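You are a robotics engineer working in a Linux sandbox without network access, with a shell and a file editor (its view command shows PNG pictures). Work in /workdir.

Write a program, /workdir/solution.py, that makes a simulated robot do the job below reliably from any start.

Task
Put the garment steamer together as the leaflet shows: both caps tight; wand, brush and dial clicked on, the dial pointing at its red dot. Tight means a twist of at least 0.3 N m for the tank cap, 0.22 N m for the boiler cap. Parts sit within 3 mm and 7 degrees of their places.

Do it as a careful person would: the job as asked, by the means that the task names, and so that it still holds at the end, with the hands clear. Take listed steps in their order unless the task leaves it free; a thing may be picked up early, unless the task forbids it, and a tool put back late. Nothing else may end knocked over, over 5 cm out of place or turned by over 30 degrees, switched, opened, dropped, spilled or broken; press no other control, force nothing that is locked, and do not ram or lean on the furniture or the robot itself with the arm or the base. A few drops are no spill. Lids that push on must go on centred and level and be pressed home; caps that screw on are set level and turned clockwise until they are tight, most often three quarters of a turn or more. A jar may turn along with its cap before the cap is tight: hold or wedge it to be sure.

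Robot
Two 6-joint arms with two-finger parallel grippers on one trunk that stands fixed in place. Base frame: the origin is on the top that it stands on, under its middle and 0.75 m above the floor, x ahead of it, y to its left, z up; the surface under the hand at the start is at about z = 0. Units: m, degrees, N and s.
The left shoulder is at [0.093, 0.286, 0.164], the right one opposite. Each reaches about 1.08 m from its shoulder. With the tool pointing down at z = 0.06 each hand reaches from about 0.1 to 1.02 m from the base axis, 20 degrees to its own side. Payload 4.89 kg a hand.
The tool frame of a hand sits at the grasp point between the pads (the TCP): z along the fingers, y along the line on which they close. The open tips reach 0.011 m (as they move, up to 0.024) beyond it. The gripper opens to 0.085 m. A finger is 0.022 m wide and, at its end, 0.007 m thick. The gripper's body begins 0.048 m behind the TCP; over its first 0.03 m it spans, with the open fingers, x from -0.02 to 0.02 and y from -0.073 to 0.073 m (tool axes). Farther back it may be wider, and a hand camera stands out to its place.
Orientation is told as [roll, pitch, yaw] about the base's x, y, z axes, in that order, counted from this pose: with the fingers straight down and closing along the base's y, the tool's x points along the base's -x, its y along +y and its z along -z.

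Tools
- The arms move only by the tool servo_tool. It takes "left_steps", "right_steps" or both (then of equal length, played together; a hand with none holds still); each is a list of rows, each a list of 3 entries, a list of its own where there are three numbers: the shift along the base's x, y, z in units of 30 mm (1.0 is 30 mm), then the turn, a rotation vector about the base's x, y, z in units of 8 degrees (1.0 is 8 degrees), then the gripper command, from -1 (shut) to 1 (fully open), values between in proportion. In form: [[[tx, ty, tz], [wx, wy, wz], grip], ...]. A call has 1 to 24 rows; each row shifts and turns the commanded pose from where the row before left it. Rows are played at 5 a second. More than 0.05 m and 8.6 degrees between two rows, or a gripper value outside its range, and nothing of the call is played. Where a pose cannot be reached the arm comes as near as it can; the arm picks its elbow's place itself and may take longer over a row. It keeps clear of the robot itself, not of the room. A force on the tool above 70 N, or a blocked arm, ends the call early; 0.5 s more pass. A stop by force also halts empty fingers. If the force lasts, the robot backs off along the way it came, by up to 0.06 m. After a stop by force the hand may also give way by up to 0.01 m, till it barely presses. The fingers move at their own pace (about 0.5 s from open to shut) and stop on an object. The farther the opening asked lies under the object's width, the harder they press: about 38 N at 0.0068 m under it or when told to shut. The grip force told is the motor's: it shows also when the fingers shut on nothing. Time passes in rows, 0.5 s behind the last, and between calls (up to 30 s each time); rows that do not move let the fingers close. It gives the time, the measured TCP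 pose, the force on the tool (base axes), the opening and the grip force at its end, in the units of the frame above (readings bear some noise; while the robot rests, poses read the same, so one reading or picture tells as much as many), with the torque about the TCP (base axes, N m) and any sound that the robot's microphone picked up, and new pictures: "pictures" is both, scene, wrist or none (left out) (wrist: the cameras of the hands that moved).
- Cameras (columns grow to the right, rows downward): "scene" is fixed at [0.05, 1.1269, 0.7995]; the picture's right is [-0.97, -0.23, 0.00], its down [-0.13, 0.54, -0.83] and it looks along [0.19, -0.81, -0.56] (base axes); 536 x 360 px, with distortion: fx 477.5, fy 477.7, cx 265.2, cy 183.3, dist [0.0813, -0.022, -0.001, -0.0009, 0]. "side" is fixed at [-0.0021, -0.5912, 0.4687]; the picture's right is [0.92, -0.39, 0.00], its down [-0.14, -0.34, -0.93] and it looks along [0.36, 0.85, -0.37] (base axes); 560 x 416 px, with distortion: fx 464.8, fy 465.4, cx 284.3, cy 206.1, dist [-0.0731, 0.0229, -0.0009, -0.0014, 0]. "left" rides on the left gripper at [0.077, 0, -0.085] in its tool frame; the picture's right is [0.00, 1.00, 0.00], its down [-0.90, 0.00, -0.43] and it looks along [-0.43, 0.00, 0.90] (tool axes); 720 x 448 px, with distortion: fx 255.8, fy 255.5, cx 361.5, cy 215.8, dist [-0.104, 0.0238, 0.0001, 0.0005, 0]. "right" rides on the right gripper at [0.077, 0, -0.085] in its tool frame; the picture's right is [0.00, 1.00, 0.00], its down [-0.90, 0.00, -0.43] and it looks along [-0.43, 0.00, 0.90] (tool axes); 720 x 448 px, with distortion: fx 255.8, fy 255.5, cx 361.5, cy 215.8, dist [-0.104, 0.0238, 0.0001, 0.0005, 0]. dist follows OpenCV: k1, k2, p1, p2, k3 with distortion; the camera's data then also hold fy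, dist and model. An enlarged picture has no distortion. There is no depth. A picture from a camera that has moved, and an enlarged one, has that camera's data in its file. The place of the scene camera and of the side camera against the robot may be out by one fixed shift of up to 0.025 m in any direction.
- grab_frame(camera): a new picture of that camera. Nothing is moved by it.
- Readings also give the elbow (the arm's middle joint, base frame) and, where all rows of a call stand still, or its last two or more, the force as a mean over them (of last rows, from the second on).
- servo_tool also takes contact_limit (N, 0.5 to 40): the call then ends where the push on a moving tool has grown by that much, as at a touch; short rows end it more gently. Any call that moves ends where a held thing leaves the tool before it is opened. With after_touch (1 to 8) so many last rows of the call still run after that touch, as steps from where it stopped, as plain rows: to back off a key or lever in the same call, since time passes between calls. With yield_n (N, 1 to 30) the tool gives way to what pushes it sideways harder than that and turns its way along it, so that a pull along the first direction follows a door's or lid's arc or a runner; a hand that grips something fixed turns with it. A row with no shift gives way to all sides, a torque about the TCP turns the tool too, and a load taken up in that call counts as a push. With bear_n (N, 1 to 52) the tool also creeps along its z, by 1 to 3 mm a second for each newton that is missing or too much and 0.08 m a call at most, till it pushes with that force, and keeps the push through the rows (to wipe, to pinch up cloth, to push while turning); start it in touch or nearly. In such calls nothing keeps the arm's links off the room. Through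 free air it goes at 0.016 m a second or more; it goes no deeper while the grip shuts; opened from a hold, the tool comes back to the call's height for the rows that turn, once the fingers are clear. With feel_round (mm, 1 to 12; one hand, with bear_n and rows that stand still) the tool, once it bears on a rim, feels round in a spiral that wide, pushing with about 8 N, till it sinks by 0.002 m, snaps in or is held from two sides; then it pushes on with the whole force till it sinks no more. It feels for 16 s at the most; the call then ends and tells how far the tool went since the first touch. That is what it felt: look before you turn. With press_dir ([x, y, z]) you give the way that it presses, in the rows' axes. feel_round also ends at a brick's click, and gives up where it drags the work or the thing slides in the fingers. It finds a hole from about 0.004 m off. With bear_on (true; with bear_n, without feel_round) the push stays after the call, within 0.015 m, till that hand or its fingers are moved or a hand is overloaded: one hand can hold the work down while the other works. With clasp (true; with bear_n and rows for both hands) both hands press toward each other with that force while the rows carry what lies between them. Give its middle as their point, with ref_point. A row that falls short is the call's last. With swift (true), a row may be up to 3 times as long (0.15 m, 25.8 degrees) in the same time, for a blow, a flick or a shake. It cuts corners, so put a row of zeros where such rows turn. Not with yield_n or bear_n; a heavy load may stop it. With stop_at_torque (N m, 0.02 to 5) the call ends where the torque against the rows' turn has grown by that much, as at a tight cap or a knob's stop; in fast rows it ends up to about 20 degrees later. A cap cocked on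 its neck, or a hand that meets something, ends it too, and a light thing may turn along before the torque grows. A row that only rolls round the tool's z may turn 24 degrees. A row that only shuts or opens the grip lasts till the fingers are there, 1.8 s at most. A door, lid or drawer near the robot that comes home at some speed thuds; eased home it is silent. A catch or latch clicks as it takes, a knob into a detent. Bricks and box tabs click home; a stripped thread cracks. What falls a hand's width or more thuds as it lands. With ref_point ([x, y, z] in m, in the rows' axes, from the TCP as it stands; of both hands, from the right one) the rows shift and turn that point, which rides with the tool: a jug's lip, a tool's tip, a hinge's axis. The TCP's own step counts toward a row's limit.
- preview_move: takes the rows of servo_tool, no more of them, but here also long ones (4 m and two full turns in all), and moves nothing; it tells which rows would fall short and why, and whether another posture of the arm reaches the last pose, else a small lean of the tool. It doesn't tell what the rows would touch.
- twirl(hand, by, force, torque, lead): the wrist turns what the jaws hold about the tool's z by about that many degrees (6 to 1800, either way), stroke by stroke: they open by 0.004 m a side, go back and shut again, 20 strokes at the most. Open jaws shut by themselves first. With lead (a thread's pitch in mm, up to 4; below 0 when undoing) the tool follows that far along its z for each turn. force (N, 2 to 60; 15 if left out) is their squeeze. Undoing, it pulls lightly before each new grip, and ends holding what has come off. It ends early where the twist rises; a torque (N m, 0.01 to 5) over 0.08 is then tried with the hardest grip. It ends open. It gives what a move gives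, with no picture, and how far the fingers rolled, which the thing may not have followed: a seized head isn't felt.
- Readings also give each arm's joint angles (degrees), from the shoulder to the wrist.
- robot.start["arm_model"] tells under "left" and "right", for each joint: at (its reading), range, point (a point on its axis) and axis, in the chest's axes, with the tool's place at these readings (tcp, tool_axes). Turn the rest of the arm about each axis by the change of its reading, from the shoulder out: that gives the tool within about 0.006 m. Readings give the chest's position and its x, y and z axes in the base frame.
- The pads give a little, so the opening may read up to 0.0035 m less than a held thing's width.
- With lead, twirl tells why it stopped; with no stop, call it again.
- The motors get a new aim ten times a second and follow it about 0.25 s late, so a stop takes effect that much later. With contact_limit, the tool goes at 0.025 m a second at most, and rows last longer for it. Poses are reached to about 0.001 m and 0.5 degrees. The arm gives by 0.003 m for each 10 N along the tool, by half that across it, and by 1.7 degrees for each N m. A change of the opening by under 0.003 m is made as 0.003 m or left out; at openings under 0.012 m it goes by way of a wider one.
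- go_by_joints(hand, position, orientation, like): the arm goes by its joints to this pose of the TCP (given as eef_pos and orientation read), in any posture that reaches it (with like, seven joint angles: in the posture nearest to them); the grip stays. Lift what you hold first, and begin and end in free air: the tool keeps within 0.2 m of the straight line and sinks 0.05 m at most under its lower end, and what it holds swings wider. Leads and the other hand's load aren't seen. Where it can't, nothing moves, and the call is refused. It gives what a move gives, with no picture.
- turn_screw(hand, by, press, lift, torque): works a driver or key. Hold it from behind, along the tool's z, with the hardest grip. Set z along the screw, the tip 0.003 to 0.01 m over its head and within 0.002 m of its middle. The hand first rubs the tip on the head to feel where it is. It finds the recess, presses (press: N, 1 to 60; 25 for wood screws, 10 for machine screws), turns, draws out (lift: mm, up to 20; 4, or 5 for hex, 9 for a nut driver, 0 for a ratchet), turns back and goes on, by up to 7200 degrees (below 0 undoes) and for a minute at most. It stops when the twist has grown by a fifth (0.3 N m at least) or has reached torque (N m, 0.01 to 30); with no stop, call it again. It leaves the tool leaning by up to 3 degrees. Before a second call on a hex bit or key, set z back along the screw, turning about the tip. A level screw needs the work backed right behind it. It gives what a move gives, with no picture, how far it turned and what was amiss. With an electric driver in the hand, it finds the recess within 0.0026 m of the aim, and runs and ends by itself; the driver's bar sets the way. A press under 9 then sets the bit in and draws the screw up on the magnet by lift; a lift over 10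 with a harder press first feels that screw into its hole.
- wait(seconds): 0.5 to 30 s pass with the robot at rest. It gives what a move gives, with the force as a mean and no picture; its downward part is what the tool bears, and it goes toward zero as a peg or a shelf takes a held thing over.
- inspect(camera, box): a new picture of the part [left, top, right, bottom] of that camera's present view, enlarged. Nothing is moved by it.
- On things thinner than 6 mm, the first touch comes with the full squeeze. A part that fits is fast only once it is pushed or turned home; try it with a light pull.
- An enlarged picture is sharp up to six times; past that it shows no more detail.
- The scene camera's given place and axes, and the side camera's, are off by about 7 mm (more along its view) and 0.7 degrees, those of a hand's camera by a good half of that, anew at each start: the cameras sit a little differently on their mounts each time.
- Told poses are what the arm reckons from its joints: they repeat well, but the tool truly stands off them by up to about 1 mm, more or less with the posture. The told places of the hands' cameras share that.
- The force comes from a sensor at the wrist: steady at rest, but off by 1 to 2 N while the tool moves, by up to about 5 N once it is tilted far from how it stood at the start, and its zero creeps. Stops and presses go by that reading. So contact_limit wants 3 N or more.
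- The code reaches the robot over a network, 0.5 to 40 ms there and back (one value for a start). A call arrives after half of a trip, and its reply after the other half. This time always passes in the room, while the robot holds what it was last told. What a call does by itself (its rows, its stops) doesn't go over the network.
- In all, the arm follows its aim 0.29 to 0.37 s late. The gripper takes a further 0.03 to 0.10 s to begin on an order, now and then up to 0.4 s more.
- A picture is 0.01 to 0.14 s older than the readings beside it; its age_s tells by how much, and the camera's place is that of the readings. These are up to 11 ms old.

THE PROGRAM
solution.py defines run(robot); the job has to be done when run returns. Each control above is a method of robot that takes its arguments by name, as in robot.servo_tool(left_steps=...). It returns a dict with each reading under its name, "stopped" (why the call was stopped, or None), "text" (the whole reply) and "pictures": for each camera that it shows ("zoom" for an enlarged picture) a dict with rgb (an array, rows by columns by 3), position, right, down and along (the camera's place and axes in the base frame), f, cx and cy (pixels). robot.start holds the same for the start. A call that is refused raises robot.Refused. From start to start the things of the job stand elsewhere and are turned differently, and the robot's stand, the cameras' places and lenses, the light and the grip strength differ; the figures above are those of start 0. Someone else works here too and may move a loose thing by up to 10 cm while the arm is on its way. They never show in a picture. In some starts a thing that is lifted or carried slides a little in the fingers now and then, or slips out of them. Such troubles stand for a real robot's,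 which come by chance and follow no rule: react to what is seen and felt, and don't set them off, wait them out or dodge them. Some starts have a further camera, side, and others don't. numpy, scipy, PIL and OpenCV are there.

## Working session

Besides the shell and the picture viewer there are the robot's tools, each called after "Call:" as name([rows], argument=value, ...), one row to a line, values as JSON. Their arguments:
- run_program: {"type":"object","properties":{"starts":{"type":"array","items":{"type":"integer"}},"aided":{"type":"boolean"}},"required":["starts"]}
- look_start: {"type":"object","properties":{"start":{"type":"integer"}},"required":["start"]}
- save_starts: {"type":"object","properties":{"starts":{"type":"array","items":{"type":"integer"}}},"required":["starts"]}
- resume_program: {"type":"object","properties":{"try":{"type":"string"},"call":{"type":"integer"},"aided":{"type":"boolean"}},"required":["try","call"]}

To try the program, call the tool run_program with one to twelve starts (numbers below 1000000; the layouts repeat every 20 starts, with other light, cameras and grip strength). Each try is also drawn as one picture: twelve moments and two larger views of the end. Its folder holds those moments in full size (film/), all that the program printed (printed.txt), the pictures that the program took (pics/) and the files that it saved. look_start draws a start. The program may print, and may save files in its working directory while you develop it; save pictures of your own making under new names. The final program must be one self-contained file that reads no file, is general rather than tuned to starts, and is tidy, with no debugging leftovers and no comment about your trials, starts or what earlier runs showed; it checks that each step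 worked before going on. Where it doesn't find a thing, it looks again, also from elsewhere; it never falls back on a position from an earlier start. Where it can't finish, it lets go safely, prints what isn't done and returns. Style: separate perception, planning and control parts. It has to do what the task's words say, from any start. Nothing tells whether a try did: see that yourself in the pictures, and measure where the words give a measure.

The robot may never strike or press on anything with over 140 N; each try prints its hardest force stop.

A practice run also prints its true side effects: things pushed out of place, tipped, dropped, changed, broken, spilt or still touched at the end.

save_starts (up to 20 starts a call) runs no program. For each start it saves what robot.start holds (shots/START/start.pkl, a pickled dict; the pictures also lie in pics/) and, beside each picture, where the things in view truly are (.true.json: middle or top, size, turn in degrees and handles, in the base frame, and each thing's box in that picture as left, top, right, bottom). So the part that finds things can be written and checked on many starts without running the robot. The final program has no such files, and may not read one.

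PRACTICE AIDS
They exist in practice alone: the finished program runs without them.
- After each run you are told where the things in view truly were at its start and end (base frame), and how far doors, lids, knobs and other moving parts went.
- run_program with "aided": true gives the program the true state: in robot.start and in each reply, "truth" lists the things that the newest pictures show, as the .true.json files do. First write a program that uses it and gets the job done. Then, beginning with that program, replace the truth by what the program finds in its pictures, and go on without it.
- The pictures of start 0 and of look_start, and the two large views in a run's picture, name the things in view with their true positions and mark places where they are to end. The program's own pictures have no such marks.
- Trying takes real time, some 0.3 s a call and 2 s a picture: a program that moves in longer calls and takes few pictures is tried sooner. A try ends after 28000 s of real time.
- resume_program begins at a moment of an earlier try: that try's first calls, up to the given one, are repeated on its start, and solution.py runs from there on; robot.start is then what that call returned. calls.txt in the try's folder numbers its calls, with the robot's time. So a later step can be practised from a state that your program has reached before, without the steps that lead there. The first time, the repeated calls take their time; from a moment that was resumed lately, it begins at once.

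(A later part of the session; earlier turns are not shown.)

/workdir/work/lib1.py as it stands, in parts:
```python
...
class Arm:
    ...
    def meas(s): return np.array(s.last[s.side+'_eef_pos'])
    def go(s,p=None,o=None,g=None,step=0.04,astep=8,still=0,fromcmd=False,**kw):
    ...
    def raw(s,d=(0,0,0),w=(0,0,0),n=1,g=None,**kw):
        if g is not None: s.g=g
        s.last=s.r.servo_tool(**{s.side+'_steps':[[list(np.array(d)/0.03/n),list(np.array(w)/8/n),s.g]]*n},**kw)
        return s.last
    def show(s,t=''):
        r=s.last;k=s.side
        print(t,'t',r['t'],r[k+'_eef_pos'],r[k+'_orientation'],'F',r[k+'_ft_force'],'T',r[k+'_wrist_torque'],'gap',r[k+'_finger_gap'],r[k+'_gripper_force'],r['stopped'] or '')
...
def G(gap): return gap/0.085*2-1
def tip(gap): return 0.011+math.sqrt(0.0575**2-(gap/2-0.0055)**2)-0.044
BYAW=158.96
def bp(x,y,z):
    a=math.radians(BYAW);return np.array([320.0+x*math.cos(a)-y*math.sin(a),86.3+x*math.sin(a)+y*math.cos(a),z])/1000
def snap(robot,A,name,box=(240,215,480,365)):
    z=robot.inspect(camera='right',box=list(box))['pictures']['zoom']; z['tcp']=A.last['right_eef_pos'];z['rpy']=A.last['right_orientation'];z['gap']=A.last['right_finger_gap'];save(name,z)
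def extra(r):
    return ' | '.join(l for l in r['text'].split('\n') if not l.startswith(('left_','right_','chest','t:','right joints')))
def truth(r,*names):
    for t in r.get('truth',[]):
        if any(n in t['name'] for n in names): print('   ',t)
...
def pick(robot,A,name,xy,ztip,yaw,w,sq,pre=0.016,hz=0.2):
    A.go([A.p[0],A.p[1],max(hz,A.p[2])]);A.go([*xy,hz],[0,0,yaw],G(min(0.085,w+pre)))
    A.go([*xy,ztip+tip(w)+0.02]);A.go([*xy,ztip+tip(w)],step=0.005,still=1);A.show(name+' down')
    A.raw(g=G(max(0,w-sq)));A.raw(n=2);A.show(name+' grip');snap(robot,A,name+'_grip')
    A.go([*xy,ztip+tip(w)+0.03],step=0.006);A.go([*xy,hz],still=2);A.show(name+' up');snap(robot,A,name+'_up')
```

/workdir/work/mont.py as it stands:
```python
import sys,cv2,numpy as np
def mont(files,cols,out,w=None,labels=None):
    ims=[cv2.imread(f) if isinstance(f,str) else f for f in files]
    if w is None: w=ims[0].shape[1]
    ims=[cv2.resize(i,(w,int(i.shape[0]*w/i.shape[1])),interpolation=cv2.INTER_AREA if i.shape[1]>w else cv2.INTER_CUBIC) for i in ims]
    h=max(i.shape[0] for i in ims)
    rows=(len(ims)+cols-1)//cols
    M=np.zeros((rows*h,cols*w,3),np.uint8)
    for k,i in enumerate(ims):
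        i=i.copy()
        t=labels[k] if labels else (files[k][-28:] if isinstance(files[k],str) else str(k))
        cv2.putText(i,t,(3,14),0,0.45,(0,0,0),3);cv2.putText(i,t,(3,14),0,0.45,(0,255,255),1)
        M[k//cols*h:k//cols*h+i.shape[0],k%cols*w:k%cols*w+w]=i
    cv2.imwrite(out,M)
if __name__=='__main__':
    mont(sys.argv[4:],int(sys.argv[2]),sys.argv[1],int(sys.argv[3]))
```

View /workdir/start0/pics/000_scene.png

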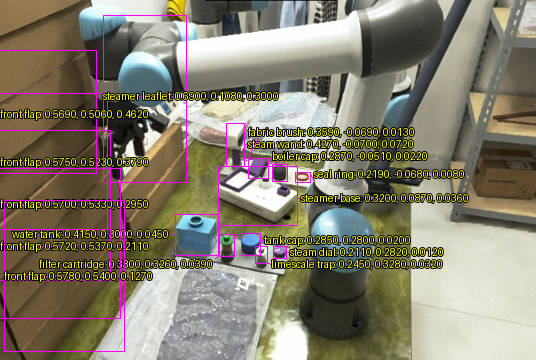

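```bash
cd /workdir; ls runs/005_start0 runs/003_start0 runs/006_start0 shots/0 shots/0/pics; cat runs/006_start0/calls.txt | cut -c1-150; cat shots/0/pics/*scene.true.json | head -80
```

```text
runs/003_start0:
base0.pkl
base0.png
base1.pkl
base1.png
base2.pkl
base2.png
base3.pkl
base3.png
bcap0.pkl
bcap0.png
bcap1.pkl
bcap1.png
brush0.pkl
brush0.png
brush1.pkl
brush1.png
calls.txt
dial0.pkl
dial0.png
dial1.pkl
dial1.png
film
film.png
filt0.pkl
filt0.png
filt1.pkl
filt1.png
leaf0.pkl
leaf0.png
leafz00.pkl
leafz00.png
leafz01.pkl
leafz01.png
leafz02.pkl
leafz02.png
leafz03.pkl
leafz03.png
leafz04.pkl
leafz04.png
leafz05.pkl
leafz05.png
leafz06.pkl
leafz06.png
leafz07.pkl
leafz07.png
leafz08.pkl
leafz08.png
leafz09.pkl
leafz09.png
leafz10.pkl
leafz10.png
leafz11.pkl
leafz11.png
pics
printed.txt
ring0.pkl
ring0.png
ring1.pkl
ring1.png
solution.py
tank0.pkl
tank0.png
tank1.pkl
tank1.png
tcap0.pkl
tcap0.png
tcap1.pkl
tcap1.png
trap0.pkl
trap0.png
trap1.pkl
trap1.png
wand0.pkl
wand0.png
wand1.pkl
wand1.png

runs/005_start0:
base0.pkl
base0.png
base1.pkl
base1.png
base2.pkl
base2.png
base3.pkl
base3.png
base4.pkl
base4.png
base5.pkl
base5.png
base6.pkl
base6.png
base7.pkl
base7.png
calls.txt
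dial0.pkl
dial0.png
dial1.pkl
dial1.png
dial2.pkl
dial2.png
film
film.png
filt0.pkl
filt0.png
filt1.pkl
filt1.png
filt2.pkl
filt2.png
frame0.pkl
frame0.png
frame1.pkl
frame1.png
frame2.pkl
frame2.png
neck0.pkl
neck0.png
neck1.pkl
neck1.png
neck2.pkl
neck2.png
pics
pin0.pkl
pin0.png
pin1.pkl
pin1.png
pin2.pkl
pin2.png
printed.txt
sock0.pkl
sock0.png
sock1.pkl
sock1.png
sock2.pkl
sock2.png
solution.py
tank0.pkl
tank0.png
tank1.pkl
tank1.png
tank2.pkl
tank2.png
tcap0.pkl
tcap0.png
tcap1.pkl
tcap1.png
tcap2.pkl
tcap2.png
trap0.pkl
trap0.png
trap1.pkl
trap1.png
trap2.pkl
trap2.png

runs/006_start0:
bcap_grip.pkl
bcap_grip.png
bcap_hover.pkl
bcap_hover.png
bcap_up.pkl
bcap_up.png
calls.txt
film
film.png
pics
printed.txt
ring_grip.pkl
ring_grip.png
ring_hover.pkl
ring_hover.png
ring_in.pkl
ring_in.png
ring_up.pkl
ring_up.png
solution.py
trap_grip.pkl
trap_grip.png
trap_hover.pkl
trap_hover.png
trap_up.pkl
trap_up.png

shots/0:
pics
start.pkl

shots/0/pics:
000_left.json
000_left.png
000_left.true.json
000_right.json
000_right.png
000_right.true.json
000_scene.json
000_scene.png
000_scene.true.json
000_side.json
000_side.png
000_side.true.json
1 1.4 s servo_tool
2 2.6 s servo_tool
3 4.4 s servo_tool
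4 6.0 s servo_tool
5 7.8 s servo_tool
6 9.5 s servo_tool
7 11.1 s servo_tool
8 12.3 s servo_tool
9 13.1 s servo_tool
10 15.7 s servo_tool
11 16.9 s servo_tool
12 18.6 s servo_tool
13 19.6 s servo_tool
14 20.6 s servo_tool
15 20.6 s inspect
16 22.3 s servo_tool
17 23.9 s servo_tool
18 23.9 s inspect
19 26.7 s servo_tool
20 28.1 s servo_tool
21 28.1 s inspect
22 30.8 s servo_tool
23 31.8 s servo_tool
24 33.0 s servo_tool
25 33.8 s servo_tool
26 35.2 s servo_tool
27 36.6 s servo_tool
28 38.4 s servo_tool
29 39.4 s servo_tool
30 40.4 s servo_tool
31 40.4 s inspect
32 42.2 s servo_tool
33 44.0 s servo_tool
34 44.0 s inspect
35 45.7 s servo_tool
36 47.3 s servo_tool
37 47.3 s inspect
38 50.2 s servo_tool
39 50.2 s inspect
40 51.3 s servo_tool
41 52.7 s servo_tool
42 53.5 s servo_tool
43 56.9 s servo_tool
44 58.3 s servo_tool
45 59.9 s servo_tool
46 60.9 s servo_tool
47 61.8 s servo_tool
48 61.9 s inspect
49 63.5 s servo_tool
50 65.3 s servo_tool
51 65.3 s inspect
52 68.7 s servo_tool
53 70.1 s servo_tool
54 70.1 s inspect
55 72.2 s servo_tool
56 73.4 s servo_tool
57 74.6 s servo_tool
58 75.8 s servo_tool
59 77.0 s servo_tool
60 78.2 s servo_tool
61 79.4 s servo_tool
62 80.6 s servo_tool
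63 81.8 s servo_tool
64 83.0 s servo_tool
65 84.2 s servo_tool
66 85.4 s servo_tool
67 86.6 s servo_tool
68 87.8 s servo_tool
69 89.0 s servo_tool
70 90.0 s servo_tool
{"time_s": 0.0, "things": [{"name": "steamer base", "centre": [0.32, 0.087, 0.036], "size": [0.2, 0.11, 0.072], "yaw": 159.0, "tilt": 0, "foot_top_z": [0.0, 0.072], "box": [218, 166, 297, 225]}, {"name": "limescale trap", "centre": [0.245, 0.328, 0.032], "size": [0.027, 0.027, 0.055], "yaw": -90.0, "tilt": 0, "foot_top_z": [0.004, 0.059], "box": [255, 246, 267, 263]}, {"name": "seal ring", "centre": [0.219, -0.068, 0.008], "size": [0.042, 0.042, 0.008], "yaw": -91.0, "tilt": 0, "foot_top_z": [0.004, 0.012], "box": [295, 172, 310, 182]}, {"name": "water tank", "centre": [0.415, 0.3, 0.045], "size": [0.056, 0.084, 0.082], "yaw": -90.0, "tilt": 0, "foot_top_z": [0.004, 0.086], "box": [175, 214, 218, 255]}, {"name": "filter cartridge", "centre": [0.33, 0.326, 0.039], "size": [0.033, 0.033, 0.07], "yaw": -90.0, "tilt": 0, "foot_top_z": [0.004, 0.074], "box": [219, 234, 234, 256]}, {"name": "boiler cap", "centre": [0.287, -0.051, 0.022], "size": [0.042, 0.042, 0.035], "yaw": 80.0, "tilt": 0, "foot_top_z": [0.004, 0.039], "box": [272, 164, 287, 181]}, {"name": "steam dial", "centre": [0.211, 0.282, 0.012], "size": [0.03, 0.03, 0.016], "yaw": -140.0, "tilt": 0, "foot_top_z": [0.004, 0.02], "box": [273, 246, 286, 258]}, {"name": "tank cap", "centre": [0.285, 0.28, 0.02], "size": [0.046, 0.046, 0.031], "yaw": -90.0, "tilt": 0, "foot_top_z": [0.004, 0.035], "box": [241, 233, 260, 255]}, {"name": "steam wand", "centre": [0.427, -0.07, 0.072], "size": [0.08, 0.032, 0.135], "yaw": -91.0, "tilt": 0, "foot_top_z": [0.004, 0.139], "box": [226, 123, 244, 166]}, {"name": "fabric brush", "centre": [0.359, -0.069, 0.013], "size":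 [0.087, 0.048, 0.018], "yaw": -91.0, "tilt": 0, "foot_top_z": [0.004, 0.022], "box": [248, 158, 268, 178]}, {"name": "front flap", "centre": [0.57, 0.533, 0.295], "handles": [[0.565, 0.533, 0.257]], "moves": "turns", "axis": [0.0, 1.0, 0.0], "pivot": [0.566, 0.533, 0.333], "now": 0.0, "shut_open": [0.0, 90.0], "box": [-13, 130, 110, 280]}, {"name": "front flap", "centre": [0.575, 0.523, 0.379], "handles": [[0.571, 0.523, 0.341]], "moves": "turns", "axis": [0.01, 1.0, 0.0], "pivot": [0.572, 0.523, 0.417], "now": 0.0, "shut_open": [0.0, 90.0], "box": [-14, 93, 107, 229]}, {"name": "front flap", "centre": [0.572, 0.537, 0.211], "handles": [[0.567, 0.537, 0.173]], "moves": "turns", "axis": [0.02, 1.0, 0.0], "pivot": [0.568, 0.537, 0.249], "now": 0.0, "shut_open": [0.0, 90.0], "box": [-6, 168, 120, 318]}, {"name": "front flap", "centre": [0.569, 0.506, 0.462], "handles": [[0.564, 0.506, 0.425]], "moves": "turns", "axis": [-0.02, 1.0, 0.0], "pivot": [0.565, 0.506, 0.501], "now": 0.0, "shut_open": [0.0, 90.0], "box": [-14, 50, 96, 173]}, {"name": "front flap", "centre": [0.578, 0.54, 0.127], "handles": [[0.573, 0.54, 0.089]], "moves": "turns", "axis": [0.02, 1.0, 0.0], "pivot": [0.574, 0.54, 0.165], "now": 0.0, "shut_open": [0.0, 90.0], "box": [4, 200, 124, 351]}, {"name": "steamer leaflet", "centre": [0.69, 0.108, 0.3], "size": [0.42, 0.193, 0.265], "yaw": -90.0, "tilt": 0, "foot_top_z": [0.167, 0.433], "box": [103, 15, 186, 182]}]}
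```

```bash
cd /workdir; R=runs/003_start0; python3 work/mont.py work/m.png 3 640 $R/base0.png $R/wand0.png $R/wand1.png $R/brush0.png $R/brush1.png $R/tank0.png $R/tank1.png $R/dial0.png $R/leaf0.png
```

```text
(no output)
```

View /workdir/work/m.png

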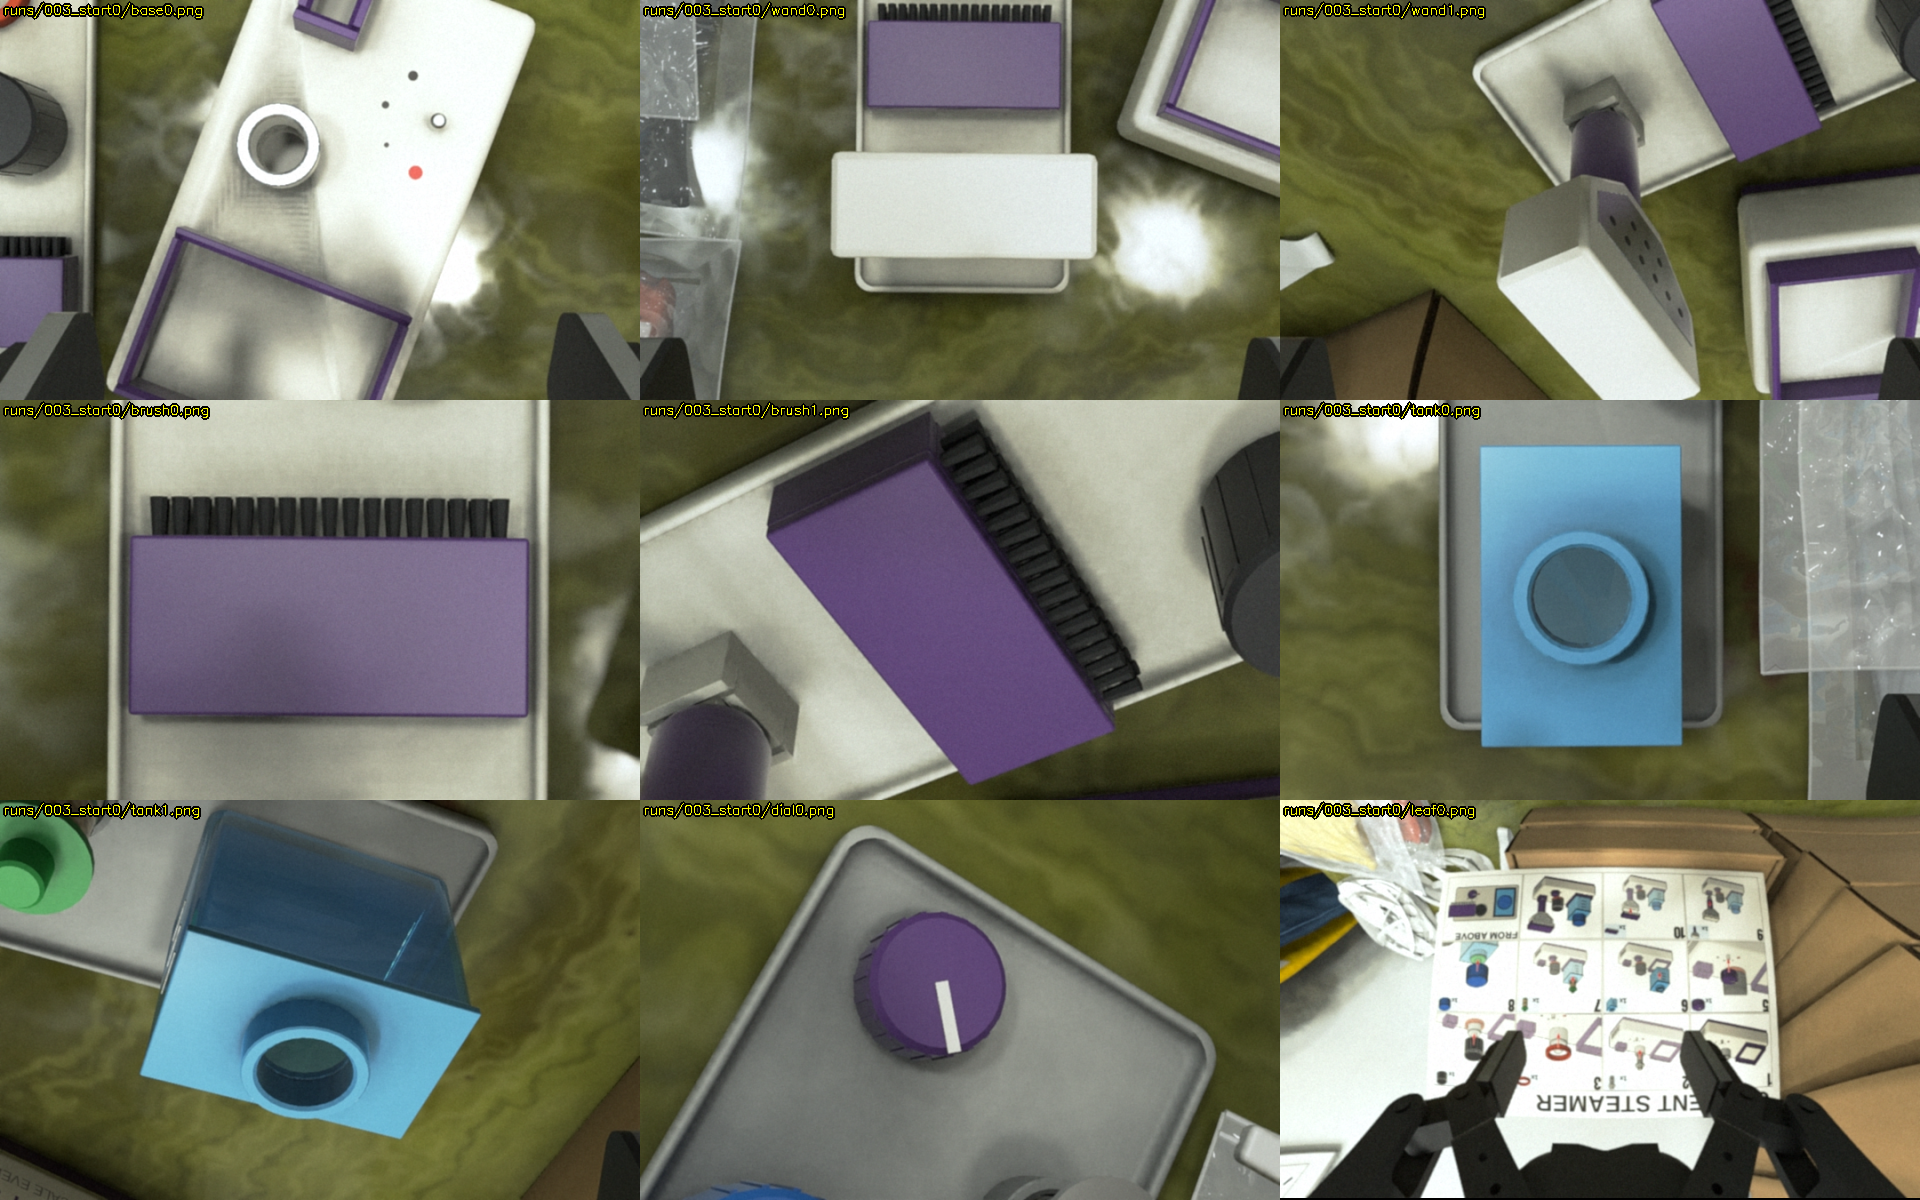

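```bash
cd /workdir; cat > work/e4.py <<'EOF'
def look(A,*names):
    r=A.raw(pictures='wrist');truth(r,*names)
def screw(A,name,w,tq,start,maxturn=5):
    yaw=start
    for k in range(maxturn):
        for i in range(5):
            r=A.raw(w=(0,0,-60),n=4,bear_n=6,stop_at_torque=tq);A.show('turn');print(extra(r))
            if r['stopped']:break
        if r['stopped']:
            look(A,name,'base','ring');return
        look(A,name,'base','ring')
        A.raw(g=G(w+0.01));A.raw(w=(0,0,300),n=13);A.raw(g=G(w-0.01));A.show('regrip')
def run(robot):
    A=Arm(robot,'right');A.g=G(0.03)
    N=bp(14,22,72)
    A.go([0.2193,-0.0677,0.2],[0,0,0],G(0.058));A.go([0.2193,-0.0677,0.05]);A.go([0.2193,-0.0677,0.0048+tip(0.031)],step=0.005,still=1)
    A.raw(g=G(0.031));A.raw();A.show('grip');A.go([0.2193,-0.0677,0.05],step=0.006);A.go([0.2193,-0.0677,0.13])
    A.go([N[0],N[1],0.13],[0,0,BYAW-180],still=2);A.show('hover');look(A,'ring','trap');snap(robot,A,'ring_hover')
    A.go([N[0],N[1],0.0765+tip(0.031)],step=0.005,still=2);A.show('low');look(A,'ring');snap(robot,A,'ring_low')
    for gap in(0.035,0.039,0.043,0.05):
        A.raw(g=G(gap));A.show('open');look(A,'ring');snap(robot,A,'ring_o%d'%(gap*1e3))
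    A.go([N[0],N[1],0.2],pictures='wrist');truth(A.last,'ring','base')
    pick(robot,A,'bcap',(0.2863,-0.0512),0.019,90,0.042,0.01)
    A.go([N[0],N[1],0.2],[0,0,200]);A.go([N[0],N[1],0.092+0.015+tip(0.042)],still=2);A.show('hover');look(A,'boiler')
    r=A.raw((0,0,-0.04),n=10,contact_limit=5,pictures='wrist');A.show('in');print(extra(r));truth(r,'boiler','base');A.p=A.meas()
    screw(A,'boiler',0.042,0.15,200)
    for i in range(8):
        r=A.raw(w=(0,0,-4),n=1,bear_n=6);r=A.raw(n=3,pictures='wrist');A.show('tighten');print(extra(r));truth(r,'boiler','base')
        if r['right_wrist_torque'][2]>0.45:break
EOF
cat work/lib1.py work/e4.py > solution.py
```

```text
(no output)
```

Call:
resume_program(try="006_start0", call=24, aided=true)

```text
start 0: the program ran to its end; ended at 128 s after 76 calls; force stops 0; side effects: steamer boiler cap is still touched; picture: runs/010_start0/film.png
truly, at the start (base frame, m): steamer base middle [0.32, 0.087, 0.036], turned 159.0 degrees; limescale trap middle [0.245, 0.328, 0.032], turned -90.0 degrees; seal ring middle [0.219, -0.068, 0.008], turned -91.0 degrees; water tank middle [0.415, 0.3, 0.045], turned -90.0 degrees; filter cartridge middle [0.33, 0.326, 0.039], turned -90.0 degrees; boiler cap middle [0.287, -0.051, 0.022], turned 80.0 degrees; steam dial middle [0.211, 0.282, 0.012], turned -140.0 degrees; tank cap middle [0.285, 0.28, 0.02], turned -90.0 degrees; steam wand middle [0.427, -0.07, 0.072], turned -91.0 degrees; fabric brush middle [0.359, -0.069, 0.013], turned -91.0 degrees; front flap middle [0.57, 0.533, 0.295], turned to 0.0 degrees (shut 0.0, open 90.0); front flap middle [0.575, 0.523, 0.379], turned to 0.0 degrees (shut 0.0, open 90.0); front flap middle [0.572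, 0.537, 0.211], turned to 0.0 degrees (shut 0.0, open 90.0); front flap middle [0.569, 0.506, 0.462], turned to 0.0 degrees (shut 0.0, open 90.0); front flap middle [0.578, 0.54, 0.127], turned to 0.0 degrees (shut 0.0, open 90.0); steamer leaflet middle [0.69, 0.108, 0.3], turned -90.0 degrees
truly, at the end (base frame, m): steamer base middle [0.32, 0.086, 0.036], turned 159.0 degrees; limescale trap middle [0.299, 0.071, 0.06], turned -168.0 degrees; seal ring middle [0.298, 0.07, 0.054], turned -112.0 degrees; water tank middle [0.415, 0.3, 0.045], turned -90.0 degrees; filter cartridge middle [0.33, 0.326, 0.039], turned -90.0 degrees; boiler cap middle [0.299, 0.071, 0.075], turned 174.0 degrees; steam dial middle [0.211, 0.282, 0.012], turned -140.0 degrees; tank cap middle [0.285, 0.28, 0.02], turned -90.0 degrees; steam wand middle [0.427, -0.07, 0.072], turned -91.0 degrees; fabric brush middle [0.359, -0.069, 0.013], turned -91.0 degrees; wand tray middle [0.327, -0.069, 0.011], turned -91.0 degrees; tank tray middle [0.325, 0.3, 0.012], turned -90.0 degrees; front flap middle [0.573, 0.166, 0.043], turned to 0.0 degrees (shut 0.0, open 90.0); front flap middle [0.579, 0.165, 0.127], turned to 0.0 degrees (shut 0.0, open 90.0); ribbon middle [0.661, -0.075, 0.001], its own corners [[0.726, -0.046, 0.001], [0.725, -0.098, 0.001], [0.72, -0.115, 0.001], [0.728, -0.064, 0.001]], 100% lying open; bagged black top middle [0.307, -0.334, 0.014], turned -92.0 degrees
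truly, parts that move: front flap turns from 0 (shut) to 90 (open) degrees: 0 at the start, 0 to 0 on the way, 0 at the end; front flap turns from 0 (shut) to 90 (open) degrees: 0 at the start, 0 to 0 on the way, 0 at the end; front flap turns from 0 (shut) to 90 (open) degrees: 0 at the start, 0 to 0 on the way, 0 at the end; front flap turns from 0 (shut) to 90 (open) degrees: 0 at the start, 0 to 0 on the way, 0 at the end; front flap turns from 0 (shut) to 90 (open) degrees: 0 at the start, 0 to 0 on the way, 0 at the end; front flap turns from 0 (shut) to 90 (open) degrees: 0 at the start, 0 to 0 on the way, 0 at the end; front flap turns from 0 (shut) to 90 (open) degrees: 0 at the start, 0 to 0 on the way, 0 at the end; front flap turns from 0 (shut) to 90 (open) degrees: 0 at the start, 0 to 0 on the way, 0 at the end
] gap 0.0412 37.6 

    {'name': 'steamer base', 'centre': [0.32, 0.086, 0.036], 'size': [0.2, 0.11, 0.072], 'yaw': 159.0, 'tilt': 0, 'foot_top_z': [0.0, 0.072]}
    {'name': 'seal ring', 'centre': [0.299, 0.071, 0.054], 'size': [0.042, 0.042, 0.008], 'yaw': -112.0, 'tilt': 0, 'foot_top_z': [0.05, 0.058]}
    {'name': 'boiler cap', 'centre': [0.299, 0.071, 0.076], 'size': [0.042, 0.042, 0.035], 'yaw': 6.0, 'tilt': 0, 'foot_top_z': [0.059, 0.094]}
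regrip t 118.3 [0.2994, 0.0706, 0.0931] [0.1, -0.1, -159.7] F [0.0, -2.3, 1.6] T [-0.04, -0.16, -0.01] gap 0.0412 30.0 
turn t 119.7 [0.2994, 0.0704, 0.0927] [0.1, -0.1, 140.1] F [-0.5, -1.5, 4.9] T [-0.09, -0.02, 0.05] gap 0.0412 30.6 

turn t 121.1 [0.2992, 0.0704, 0.0924] [0.0, -0.1, 80.2] F [0.0, -2.1, 4.4] T [-0.11, -0.03, 0.03] gap 0.0412 30.6 

turn t 122.6 [0.2991, 0.0706, 0.0922] [0.0, -0.1, 20.4] F [-0.7, -1.3, 4.5] T [0.0, -0.09, 0.14] gap 0.0412 30.0 

turn t 123.5 [0.2993, 0.0706, 0.0918] [-0.1, 0.0, 13.2] F [-0.6, -0.7, 1.9] T [-0.07, -0.05, -0.4] gap 0.0412 30.8 stopped in row 2 (right hand): the torque grew by the amount asked; the commanded pose is now the measured one
stopped in row 2 (right hand): the torque grew by the amount asked; the commanded pose is now the measured one
    {'name': 'steamer base', 'centre': [0.32, 0.086, 0.036], 'size': [0.2, 0.11, 0.072], 'yaw': 159.0, 'tilt': 0, 'foot_top_z': [0.0, 0.072]}
    {'name': 'seal ring', 'centre': [0.298, 0.07, 0.054], 'size': [0.042, 0.042, 0.008], 'yaw': -112.0, 'tilt': 0, 'foot_top_z': [0.05, 0.058]}
    {'name': 'boiler cap', 'centre': [0.299, 0.071, 0.075], 'size': [0.042, 0.042, 0.035], 'yaw': 179.0, 'tilt': 0, 'foot_top_z': [0.058, 0.093]}
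tighten t 126.3 [0.2993, 0.0705, 0.0918] [0.0, 0.0, 10.9] F [-1.7, -2.0, 5.6] T [0.31, -0.04, 0.31] gap 0.0412 30.2 

    {'name': 'steamer base', 'centre': [0.32, 0.086, 0.036], 'size': [0.2, 0.11, 0.072], 'yaw': 159.0, 'tilt': 0, 'foot_top_z': [0.0, 0.072]}
    {'name': 'boiler cap', 'centre': [0.299, 0.071, 0.075], 'size': [0.042, 0.042, 0.035], 'yaw': 177.0, 'tilt': 0, 'foot_top_z': [0.058, 0.093]}
tighten t 128.3 [0.2994, 0.0705, 0.0917] [-0.1, -0.1, 7.1] F [2.1, 1.5, 1.9] T [-0.27, -0.01, 0.6] gap 0.0407 30.2 

    {'name': 'steamer base', 'centre': [0.32, 0.086, 0.036], 'size': [0.2, 0.11, 0.072], 'yaw': 159.0, 'tilt': 0, 'foot_top_z': [0.0, 0.072]}
    {'name': 'boiler cap', 'centre': [0.299, 0.071, 0.075], 'size': [0.042, 0.042, 0.035], 'yaw': 174.0, 'tilt': 0, 'foot_top_z': [0.058, 0.093]}
```

```bash
cd /workdir; R=runs/010_start0; grep -v '^$' $R/printed.txt | sed "s/'size[^]]*\], //" | cut -c1-220; python3 work/mont.py work/m.png 3 560 $R/ring_hover.png $R/ring_low.png $R/ring_o35.png $R/ring_o39.png $R/ring_o43.png $R/ring_o50.png; cat $R/calls.txt | tail -55 | tr '\n' ';'
```

```text
grip t 39.4 [0.2197, -0.0675, 0.0286] [-0.2, 0.1, 0.2] F [-0.1, 0.4, 2.1] T [-0.05, -0.04, 0.02] gap 0.0313 1.5 
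hover t 44.0 [0.299, 0.0706, 0.1304] [0.2, 0.0, -20.9] F [0.0, -0.1, 0.1] T [0.04, -0.02, 0.01] gap 0.0313 1.7 
    {'name': 'limescale trap', 'centre': [0.299, 0.072, 0.06], 'yaw': -168.0, 'tilt': 0, 'foot_top_z': [0.032, 0.087]}
    {'name': 'seal ring', 'centre': [0.298, 0.071, 0.11], 'yaw': -112.0, 'tilt': 0, 'foot_top_z': [0.106, 0.114]}
low t 47.2 [0.2991, 0.0707, 0.1002] [-0.1, -0.3, -21.3] F [-0.3, 0.5, 0.0] T [-0.07, -0.06, 0.0] gap 0.0416 36.4 
    {'name': 'seal ring', 'centre': [0.299, 0.071, 0.081], 'yaw': -112.0, 'tilt': 0, 'foot_top_z': [0.077, 0.085]}
open t 48.8 [0.2991, 0.0707, 0.1003] [-0.1, -0.3, -21.3] F [0.0, 0.5, -0.1] T [-0.06, -0.03, 0.0] gap 0.0421 37.9 
    {'name': 'seal ring', 'centre': [0.299, 0.071, 0.081], 'yaw': -112.0, 'tilt': 0, 'foot_top_z': [0.077, 0.085]}
open t 50.5 [0.2991, 0.0707, 0.1002] [-0.1, -0.3, -21.3] F [-0.2, 0.4, 0.0] T [-0.05, -0.04, 0.01] gap 0.0421 9.6 
    {'name': 'seal ring', 'centre': [0.299, 0.071, 0.081], 'yaw': -112.0, 'tilt': 0, 'foot_top_z': [0.077, 0.085]}
open t 52.7 [0.2991, 0.0707, 0.1002] [-0.1, -0.3, -21.3] F [-0.1, 0.3, -0.1] T [-0.05, -0.03, 0.01] gap 0.0437 0.1 
    {'name': 'seal ring', 'centre': [0.299, 0.071, 0.054], 'yaw': -112.0, 'tilt': 0, 'foot_top_z': [0.05, 0.058]}
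open t 54.5 [0.2992, 0.0707, 0.1002] [-0.2, -0.3, -21.3] F [-0.1, 0.3, -0.1] T [-0.04, -0.02, 0.01] gap 0.0504 0.2 
    {'name': 'seal ring', 'centre': [0.299, 0.071, 0.054], 'yaw': -112.0, 'tilt': 0, 'foot_top_z': [0.05, 0.058]}
    {'name': 'steamer base', 'centre': [0.32, 0.087, 0.036], 'yaw': 159.0, 'tilt': 0, 'foot_top_z': [0.0, 0.072]}
    {'name': 'seal ring', 'centre': [0.299, 0.071, 0.054], 'yaw': -112.0, 'tilt': 0, 'foot_top_z': [0.05, 0.058]}
bcap down t 63.8 [0.2872, -0.0507, 0.0419] [0.0, 0.1, 89.9] F [-0.2, 0.1, 0.1] T [-0.04, -0.04, 0.01] gap 0.0584 0.1 
bcap grip t 66.3 [0.2872, -0.0507, 0.0421] [0.0, 0.1, 89.9] F [0.1, 0.4, 0.5] T [-0.03, -0.02, 0.02] gap 0.0412 37.1 
bcap up t 69.8 [0.2861, -0.0517, 0.1993] [0.0, 0.1, 89.9] F [0.2, 0.1, -0.3] T [-0.02, 0.01, 0.0] gap 0.0412 37.2 
hover t 74.6 [0.2991, 0.0708, 0.13] [0.0, -0.2, -159.9] F [-0.2, -0.3, 0.2] T [0.04, -0.03, 0.02] gap 0.0412 36.8 
    {'name': 'boiler cap', 'centre': [0.3, 0.071, 0.106], 'yaw': -173.0, 'tilt': 0, 'foot_top_z': [0.089, 0.124]}
in t 77.5 [0.299, 0.0706, 0.1054] [0.0, -0.2, -159.9] F [-0.3, -0.4, 0.5] T [0.03, -0.03, 0.02] gap 0.0412 36.4 stopped in row 8 (right hand): the force on the tool changed by as much as was asked; the commanded pose now
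stopped in row 8 (right hand): the force on the tool changed by as much as was asked; the commanded pose now lies on the row's line, as far along as the tool got
    {'name': 'steamer base', 'centre': [0.32, 0.087, 0.036], 'yaw': 159.0, 'tilt': 0, 'foot_top_z': [0.0, 0.072]}
    {'name': 'boiler cap', 'centre': [0.299, 0.071, 0.081], 'yaw': -173.0, 'tilt': 0, 'foot_top_z': [0.064, 0.099]}
turn t 78.9 [0.2991, 0.0711, 0.1051] [0.0, -0.2, 140.1] F [-0.4, -0.7, 5.6] T [-0.04, 0.06, 0.05] gap 0.0412 36.2 
turn t 80.3 [0.2995, 0.0713, 0.1046] [-0.1, -0.3, 80.0] F [-0.2, -0.5, 5.6] T [-0.05, -0.02, 0.04] gap 0.0412 36.2 
turn t 81.7 [0.2999, 0.071, 0.1043] [-0.2, -0.3, 20.1] F [2.3, -0.5, 7.3] T [-0.01, 0.05, 0.05] gap 0.0412 36.0 
turn t 83.1 [0.2998, 0.0703, 0.1039] [-0.1, -0.2, -39.9] F [1.9, 1.0, 4.5] T [-0.32, 0.05, 0.05] gap 0.0412 36.9 
turn t 84.5 [0.2993, 0.0701, 0.1036] [-0.1, -0.3, -100.0] F [-1.0, -4.7, 5.6] T [-0.03, 0.04, 0.05] gap 0.0412 36.6 
    {'name': 'steamer base', 'centre': [0.32, 0.087, 0.036], 'yaw': 159.0, 'tilt': 0, 'foot_top_z': [0.0, 0.072]}
    {'name': 'seal ring', 'centre': [0.299, 0.071, 0.054], 'yaw': -112.0, 'tilt': 0, 'foot_top_z': [0.05, 0.058]}
    {'name': 'boiler cap', 'centre': [0.299, 0.071, 0.08], 'yaw': -114.0, 'tilt': 0, 'foot_top_z': [0.062, 0.097]}
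regrip t 90.9 [0.2988, 0.0705, 0.1011] [-0.2, -0.2, -159.9] F [-0.2, 0.3, 0.5] T [-0.03, 0.02, 0.02] gap 0.0416 30.9 
turn t 92.3 [0.2988, 0.0711, 0.1007] [-0.2, -0.1, 140.1] F [-1.0, -1.1, 5.0] T [-0.01, -0.01, 0.03] gap 0.0416 31.4 
turn t 93.7 [0.2996, 0.0714, 0.1006] [-0.2, -0.2, 80.1] F [-1.2, -0.6, 4.7] T [-0.1, -0.03, 0.05] gap 0.0416 31.0 
turn t 95.1 [0.2999, 0.0711, 0.1002] [-0.2, -0.2, 20.0] F [1.3, -1.1, 6.9] T [-0.04, 0.03, 0.05] gap 0.0416 31.2 
turn t 96.5 [0.3, 0.0704, 0.0999] [-0.1, -0.3, -40.1] F [1.6, -0.5, 4.8] T [0.0, 0.04, 0.05] gap 0.0416 30.9 
turn t 97.9 [0.2995, 0.0702, 0.0995] [-0.2, -0.3, -100.2] F [-1.6, -4.4, 5.7] T [-0.02, -0.07, 0.07] gap 0.0416 31.3 
    {'name': 'steamer base', 'centre': [0.32, 0.087, 0.036], 'yaw': 159.0, 'tilt': 0, 'foot_top_z': [0.0, 0.072]}
    {'name': 'seal ring', 'centre': [0.299, 0.071, 0.054], 'yaw': -112.0, 'tilt': 0, 'foot_top_z': [0.05, 0.058]}
    {'name': 'boiler cap', 'centre': [0.299, 0.071, 0.078], 'yaw': -54.0, 'tilt': 0, 'foot_top_z': [0.061, 0.096]}
regrip t 104.9 [0.2991, 0.0704, 0.0975] [-0.1, -0.3, -159.9] F [-0.4, -0.5, 0.3] T [0.08, -0.06, 0.03] gap 0.0412 37.4 
turn t 106.3 [0.2991, 0.0707, 0.0972] [0.0, -0.3, 140.3] F [-0.9, -0.8, 4.7] T [-0.13, 0.04, 0.03] gap 0.0412 37.5 
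turn t 107.7 [0.2991, 0.0708, 0.0966] [0.0, -0.3, 80.2] F [-0.7, -1.9, 5.1] T [-0.06, -0.01, 0.04] gap 0.0412 37.4 
turn t 109.1 [0.2993, 0.0707, 0.0962] [-0.1, -0.3, 20.0] F [-2.1, -2.0, 7.3] T [-0.07, 0.0, 0.02] gap 0.0412 37.6 
turn t 110.5 [0.2995, 0.0705, 0.0959] [0.0, -0.3, -40.0] F [-1.8, -1.1, 4.9] T [-0.07, -0.06, 0.03] gap 0.0412 37.1 
turn t 111.9 [0.2992, 0.0704, 0.0956] [0.0, -0.3, -99.8] F [-0.6, -5.5, 5.5] T [0.05, -0.01, 0.05] gap 0.0412 37.6 
    {'name': 'steamer base', 'centre': [0.32, 0.086, 0.036], 'yaw': 159.0, 'tilt': 0, 'foot_top_z': [0.0, 0.072]}
    {'name': 'seal ring', 'centre': [0.299, 0.071, 0.054], 'yaw': -112.0, 'tilt': 0, 'foot_top_z': [0.05, 0.058]}
    {'name': 'boiler cap', 'centre': [0.299, 0.071, 0.076], 'yaw': 6.0, 'tilt': 0, 'foot_top_z': [0.059, 0.094]}
regrip t 118.3 [0.2994, 0.0706, 0.0931] [0.1, -0.1, -159.7] F [0.0, -2.3, 1.6] T [-0.04, -0.16, -0.01] gap 0.0412 30.0 
turn t 119.7 [0.2994, 0.0704, 0.0927] [0.1, -0.1, 140.1] F [-0.5, -1.5, 4.9] T [-0.09, -0.02, 0.05] gap 0.0412 30.6 
turn t 121.1 [0.2992, 0.0704, 0.0924] [0.0, -0.1, 80.2] F [0.0, -2.1, 4.4] T [-0.11, -0.03, 0.03] gap 0.0412 30.6 
turn t 122.6 [0.2991, 0.0706, 0.0922] [0.0, -0.1, 20.4] F [-0.7, -1.3, 4.5] T [0.0, -0.09, 0.14] gap 0.0412 30.0 
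turn t 123.5 [0.2993, 0.0706, 0.0918] [-0.1, 0.0, 13.2] F [-0.6, -0.7, 1.9] T [-0.07, -0.05, -0.4] gap 0.0412 30.8 stopped in row 2 (right hand): the torque grew by the amount asked; the commanded pose is now the measure
stopped in row 2 (right hand): the torque grew by the amount asked; the commanded pose is now the measured one
    {'name': 'steamer base', 'centre': [0.32, 0.086, 0.036], 'yaw': 159.0, 'tilt': 0, 'foot_top_z': [0.0, 0.072]}
    {'name': 'seal ring', 'centre': [0.298, 0.07, 0.054], 'yaw': -112.0, 'tilt': 0, 'foot_top_z': [0.05, 0.058]}
    {'name': 'boiler cap', 'centre': [0.299, 0.071, 0.075], 'yaw': 179.0, 'tilt': 0, 'foot_top_z': [0.058, 0.093]}
tighten t 126.3 [0.2993, 0.0705, 0.0918] [0.0, 0.0, 10.9] F [-1.7, -2.0, 5.6] T [0.31, -0.04, 0.31] gap 0.0412 30.2 
    {'name': 'steamer base', 'centre': [0.32, 0.086, 0.036], 'yaw': 159.0, 'tilt': 0, 'foot_top_z': [0.0, 0.072]}
    {'name': 'boiler cap', 'centre': [0.299, 0.071, 0.075], 'yaw': 177.0, 'tilt': 0, 'foot_top_z': [0.058, 0.093]}
tighten t 128.3 [0.2994, 0.0705, 0.0917] [-0.1, -0.1, 7.1] F [2.1, 1.5, 1.9] T [-0.27, -0.01, 0.6] gap 0.0407 30.2 
    {'name': 'steamer base', 'centre': [0.32, 0.086, 0.036], 'yaw': 159.0, 'tilt': 0, 'foot_top_z': [0.0, 0.072]}
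    {'name': 'boiler cap', 'centre': [0.299, 0.071, 0.075], 'yaw': 174.0, 'tilt': 0, 'foot_top_z': [0.058, 0.093]}
46 53.5 s inspect;47 54.5 s servo_tool;48 55.3 s servo_tool;49 55.3 s inspect;50 56.6 s servo_tool;51 57.4 s servo_tool;52 60.8 s servo_tool;53 62.2 s servo_tool;54 63.8 s servo_tool;55 65.3 s servo_tool;56 66.3 s servo_tool;57 66.3 s inspect;58 68.0 s servo_tool;59 69.8 s servo_tool;60 69.8 s inspect;61 73.2 s servo_tool;62 74.6 s servo_tool;63 75.4 s servo_tool;64 77.5 s servo_tool;65 78.9 s servo_tool;66 80.3 s servo_tool;67 81.7 s servo_tool;68 83.1 s servo_tool;69 84.5 s servo_tool;70 85.3 s servo_tool;71 86.7 s servo_tool;72 89.9 s servo_tool;73 90.9 s servo_tool;74 92.3 s servo_tool;75 93.7 s servo_tool;76 95.1 s servo_tool;77 96.5 s servo_tool;78 97.9 s servo_tool;79 98.7 s servo_tool;80 100.1 s servo_tool;81 103.3 s servo_tool;82 104.9 s servo_tool;83 106.3 s servo_tool;84 107.7 s servo_tool;85 109.1 s servo_tool;86 110.5 s servo_tool;87 111.9 s servo_tool;88 112.7 s servo_tool;89 114.1 s servo_tool;90 117.3 s servo_tool;91 118.3 s servo_tool;92 119.7 s servo_tool;93 121.1 s servo_tool;94 122.6 s servo_tool;95 123.5 s servo_tool;96 124.3 s servo_tool;97 125.1 s servo_tool;98 126.3 s servo_tool;99 127.1 s servo_tool;100 128.3 s servo_tool;
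```

View /workdir/work/m.png

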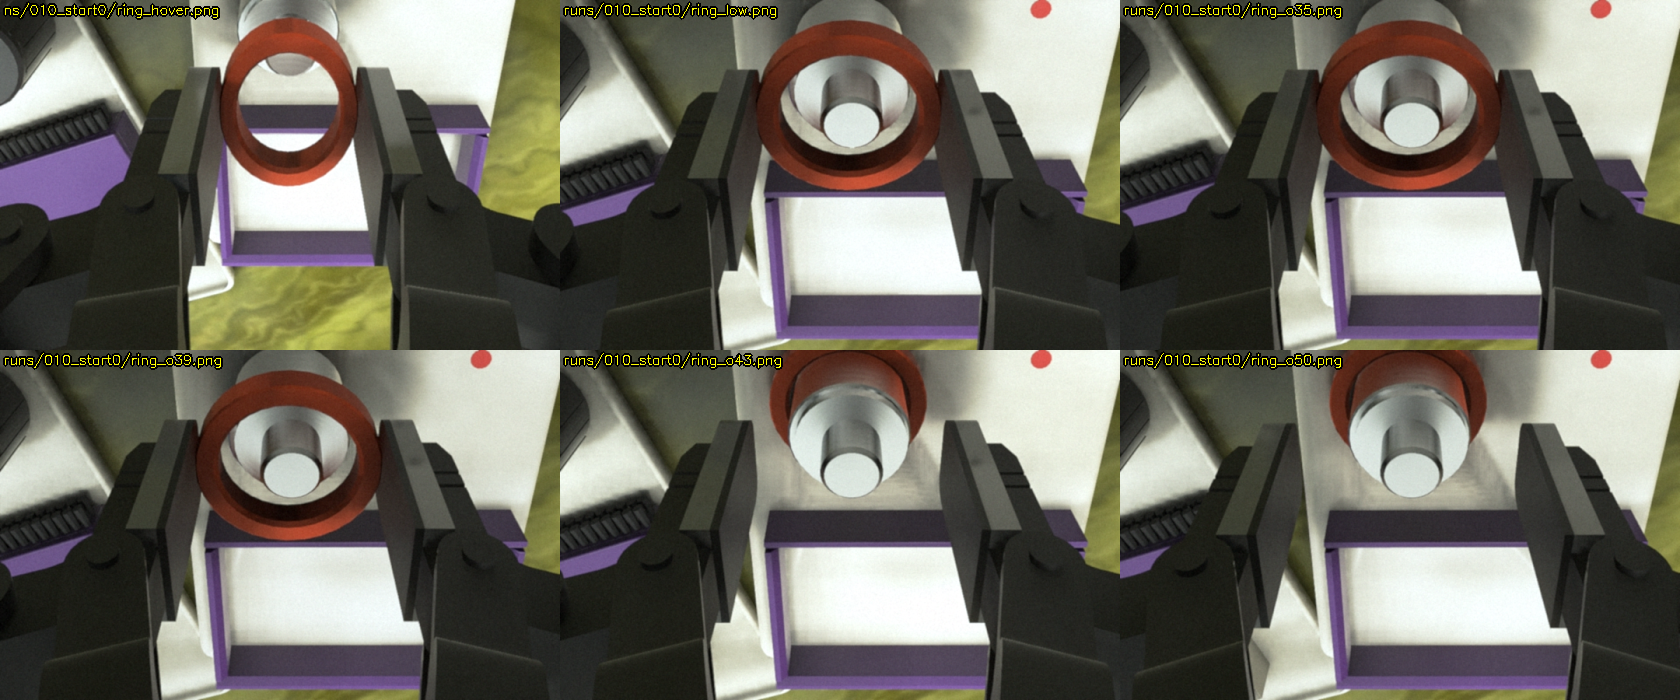

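```bash
cd /workdir; cat > work/e5.py <<'EOF'
def look(A,*names):
    r=A.raw(pictures='wrist');truth(r,*names)
def push(A,name,forces):
    for f in forces:
        r=A.raw((0,0,-0.03),n=10,contact_limit=f,pictures='wrist');A.show('push %g'%f);print(extra(r));truth(r,name,'base');A.p=A.meas()
def run(robot):
    A=Arm(robot,'right');A.raw(g=G(0.055));A.go([A.p[0],A.p[1],0.16])
    pick(robot,A,'dial',(0.21085,0.2817),0.007,-19.2,0.030,0.01,hz=0.16)
    P=bp(45,-30,60)
    A.go([P[0],P[1],0.16],[0,0,-80.2]);A.go([P[0],P[1],0.066+0.003+tip(0.03)],still=2);A.show('hover');look(A,'dial');snap(robot,A,'dial_hover')
    push(A,'dial',(4,12,25))
    A.raw(g=G(0.042));A.go([P[0],P[1],0.2],pictures='wrist');truth(A.last,'dial')
    pick(robot,A,'tank',(0.4149,0.2995),0.054,0,0.056,0.01,hz=0.2)
    P=bp(-60,0,60)
    A.go([P[0],P[1],0.2],[0,0,BYAW+90-180]);A.go([P[0],P[1],0.07+0.05+tip(0.056)],still=2);A.show('hover');look(A,'tank');snap(robot,A,'tank_hover')
    push(A,'tank',(4,10))
    A.raw(g=G(0.07));A.go([P[0],P[1],0.25],pictures='wrist');truth(A.last,'tank')
    pick(robot,A,'filt',(0.3299,0.32585),0.0635,30,0.014,0.007,hz=0.24)
    A.go([P[0],P[1],0.24]);A.go([P[0],P[1],0.132+0.0595+tip(0.014)+0.006],still=2);A.show('hover');snap(robot,A,'filt_hover')
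    r=A.raw((0,0,-0.07),n=14,contact_limit=4,pictures='wrist');A.show('in');print(extra(r));A.p=A.meas();truth(r,'filter')
    A.raw(g=G(0.03));A.go([P[0],P[1],0.24],pictures='wrist');truth(A.last,'filter')
    pick(robot,A,'tcap',(0.285,0.2798),0.015,90,0.046,0.01,hz=0.22)
    A.go([P[0],P[1],0.22],[0,0,200]);A.go([P[0],P[1],0.152+0.011+tip(0.046)],still=2);A.show('hover');look(A,'tank cap')
    r=A.raw((0,0,-0.04),n=10,contact_limit=5,pictures='wrist');A.show('in');print(extra(r));truth(r,'tank');A.p=A.meas()
    r=A.raw(w=(0,0,-120),n=8,bear_n=6,stop_at_torque=0.15,pictures='wrist');A.show('turn');print(extra(r));truth(r,'tank')
    for i in range(2):
        r=A.last=robot.twirl(hand='right',by=1200,force=25,torque=0.4,lead=2);A.show('twirl');print(extra(r));A.g=G(0.056);look(A,'tank','base')
        break
EOF
cat work/lib1.py work/e5.py > solution.py
```

```text
(no output)
```

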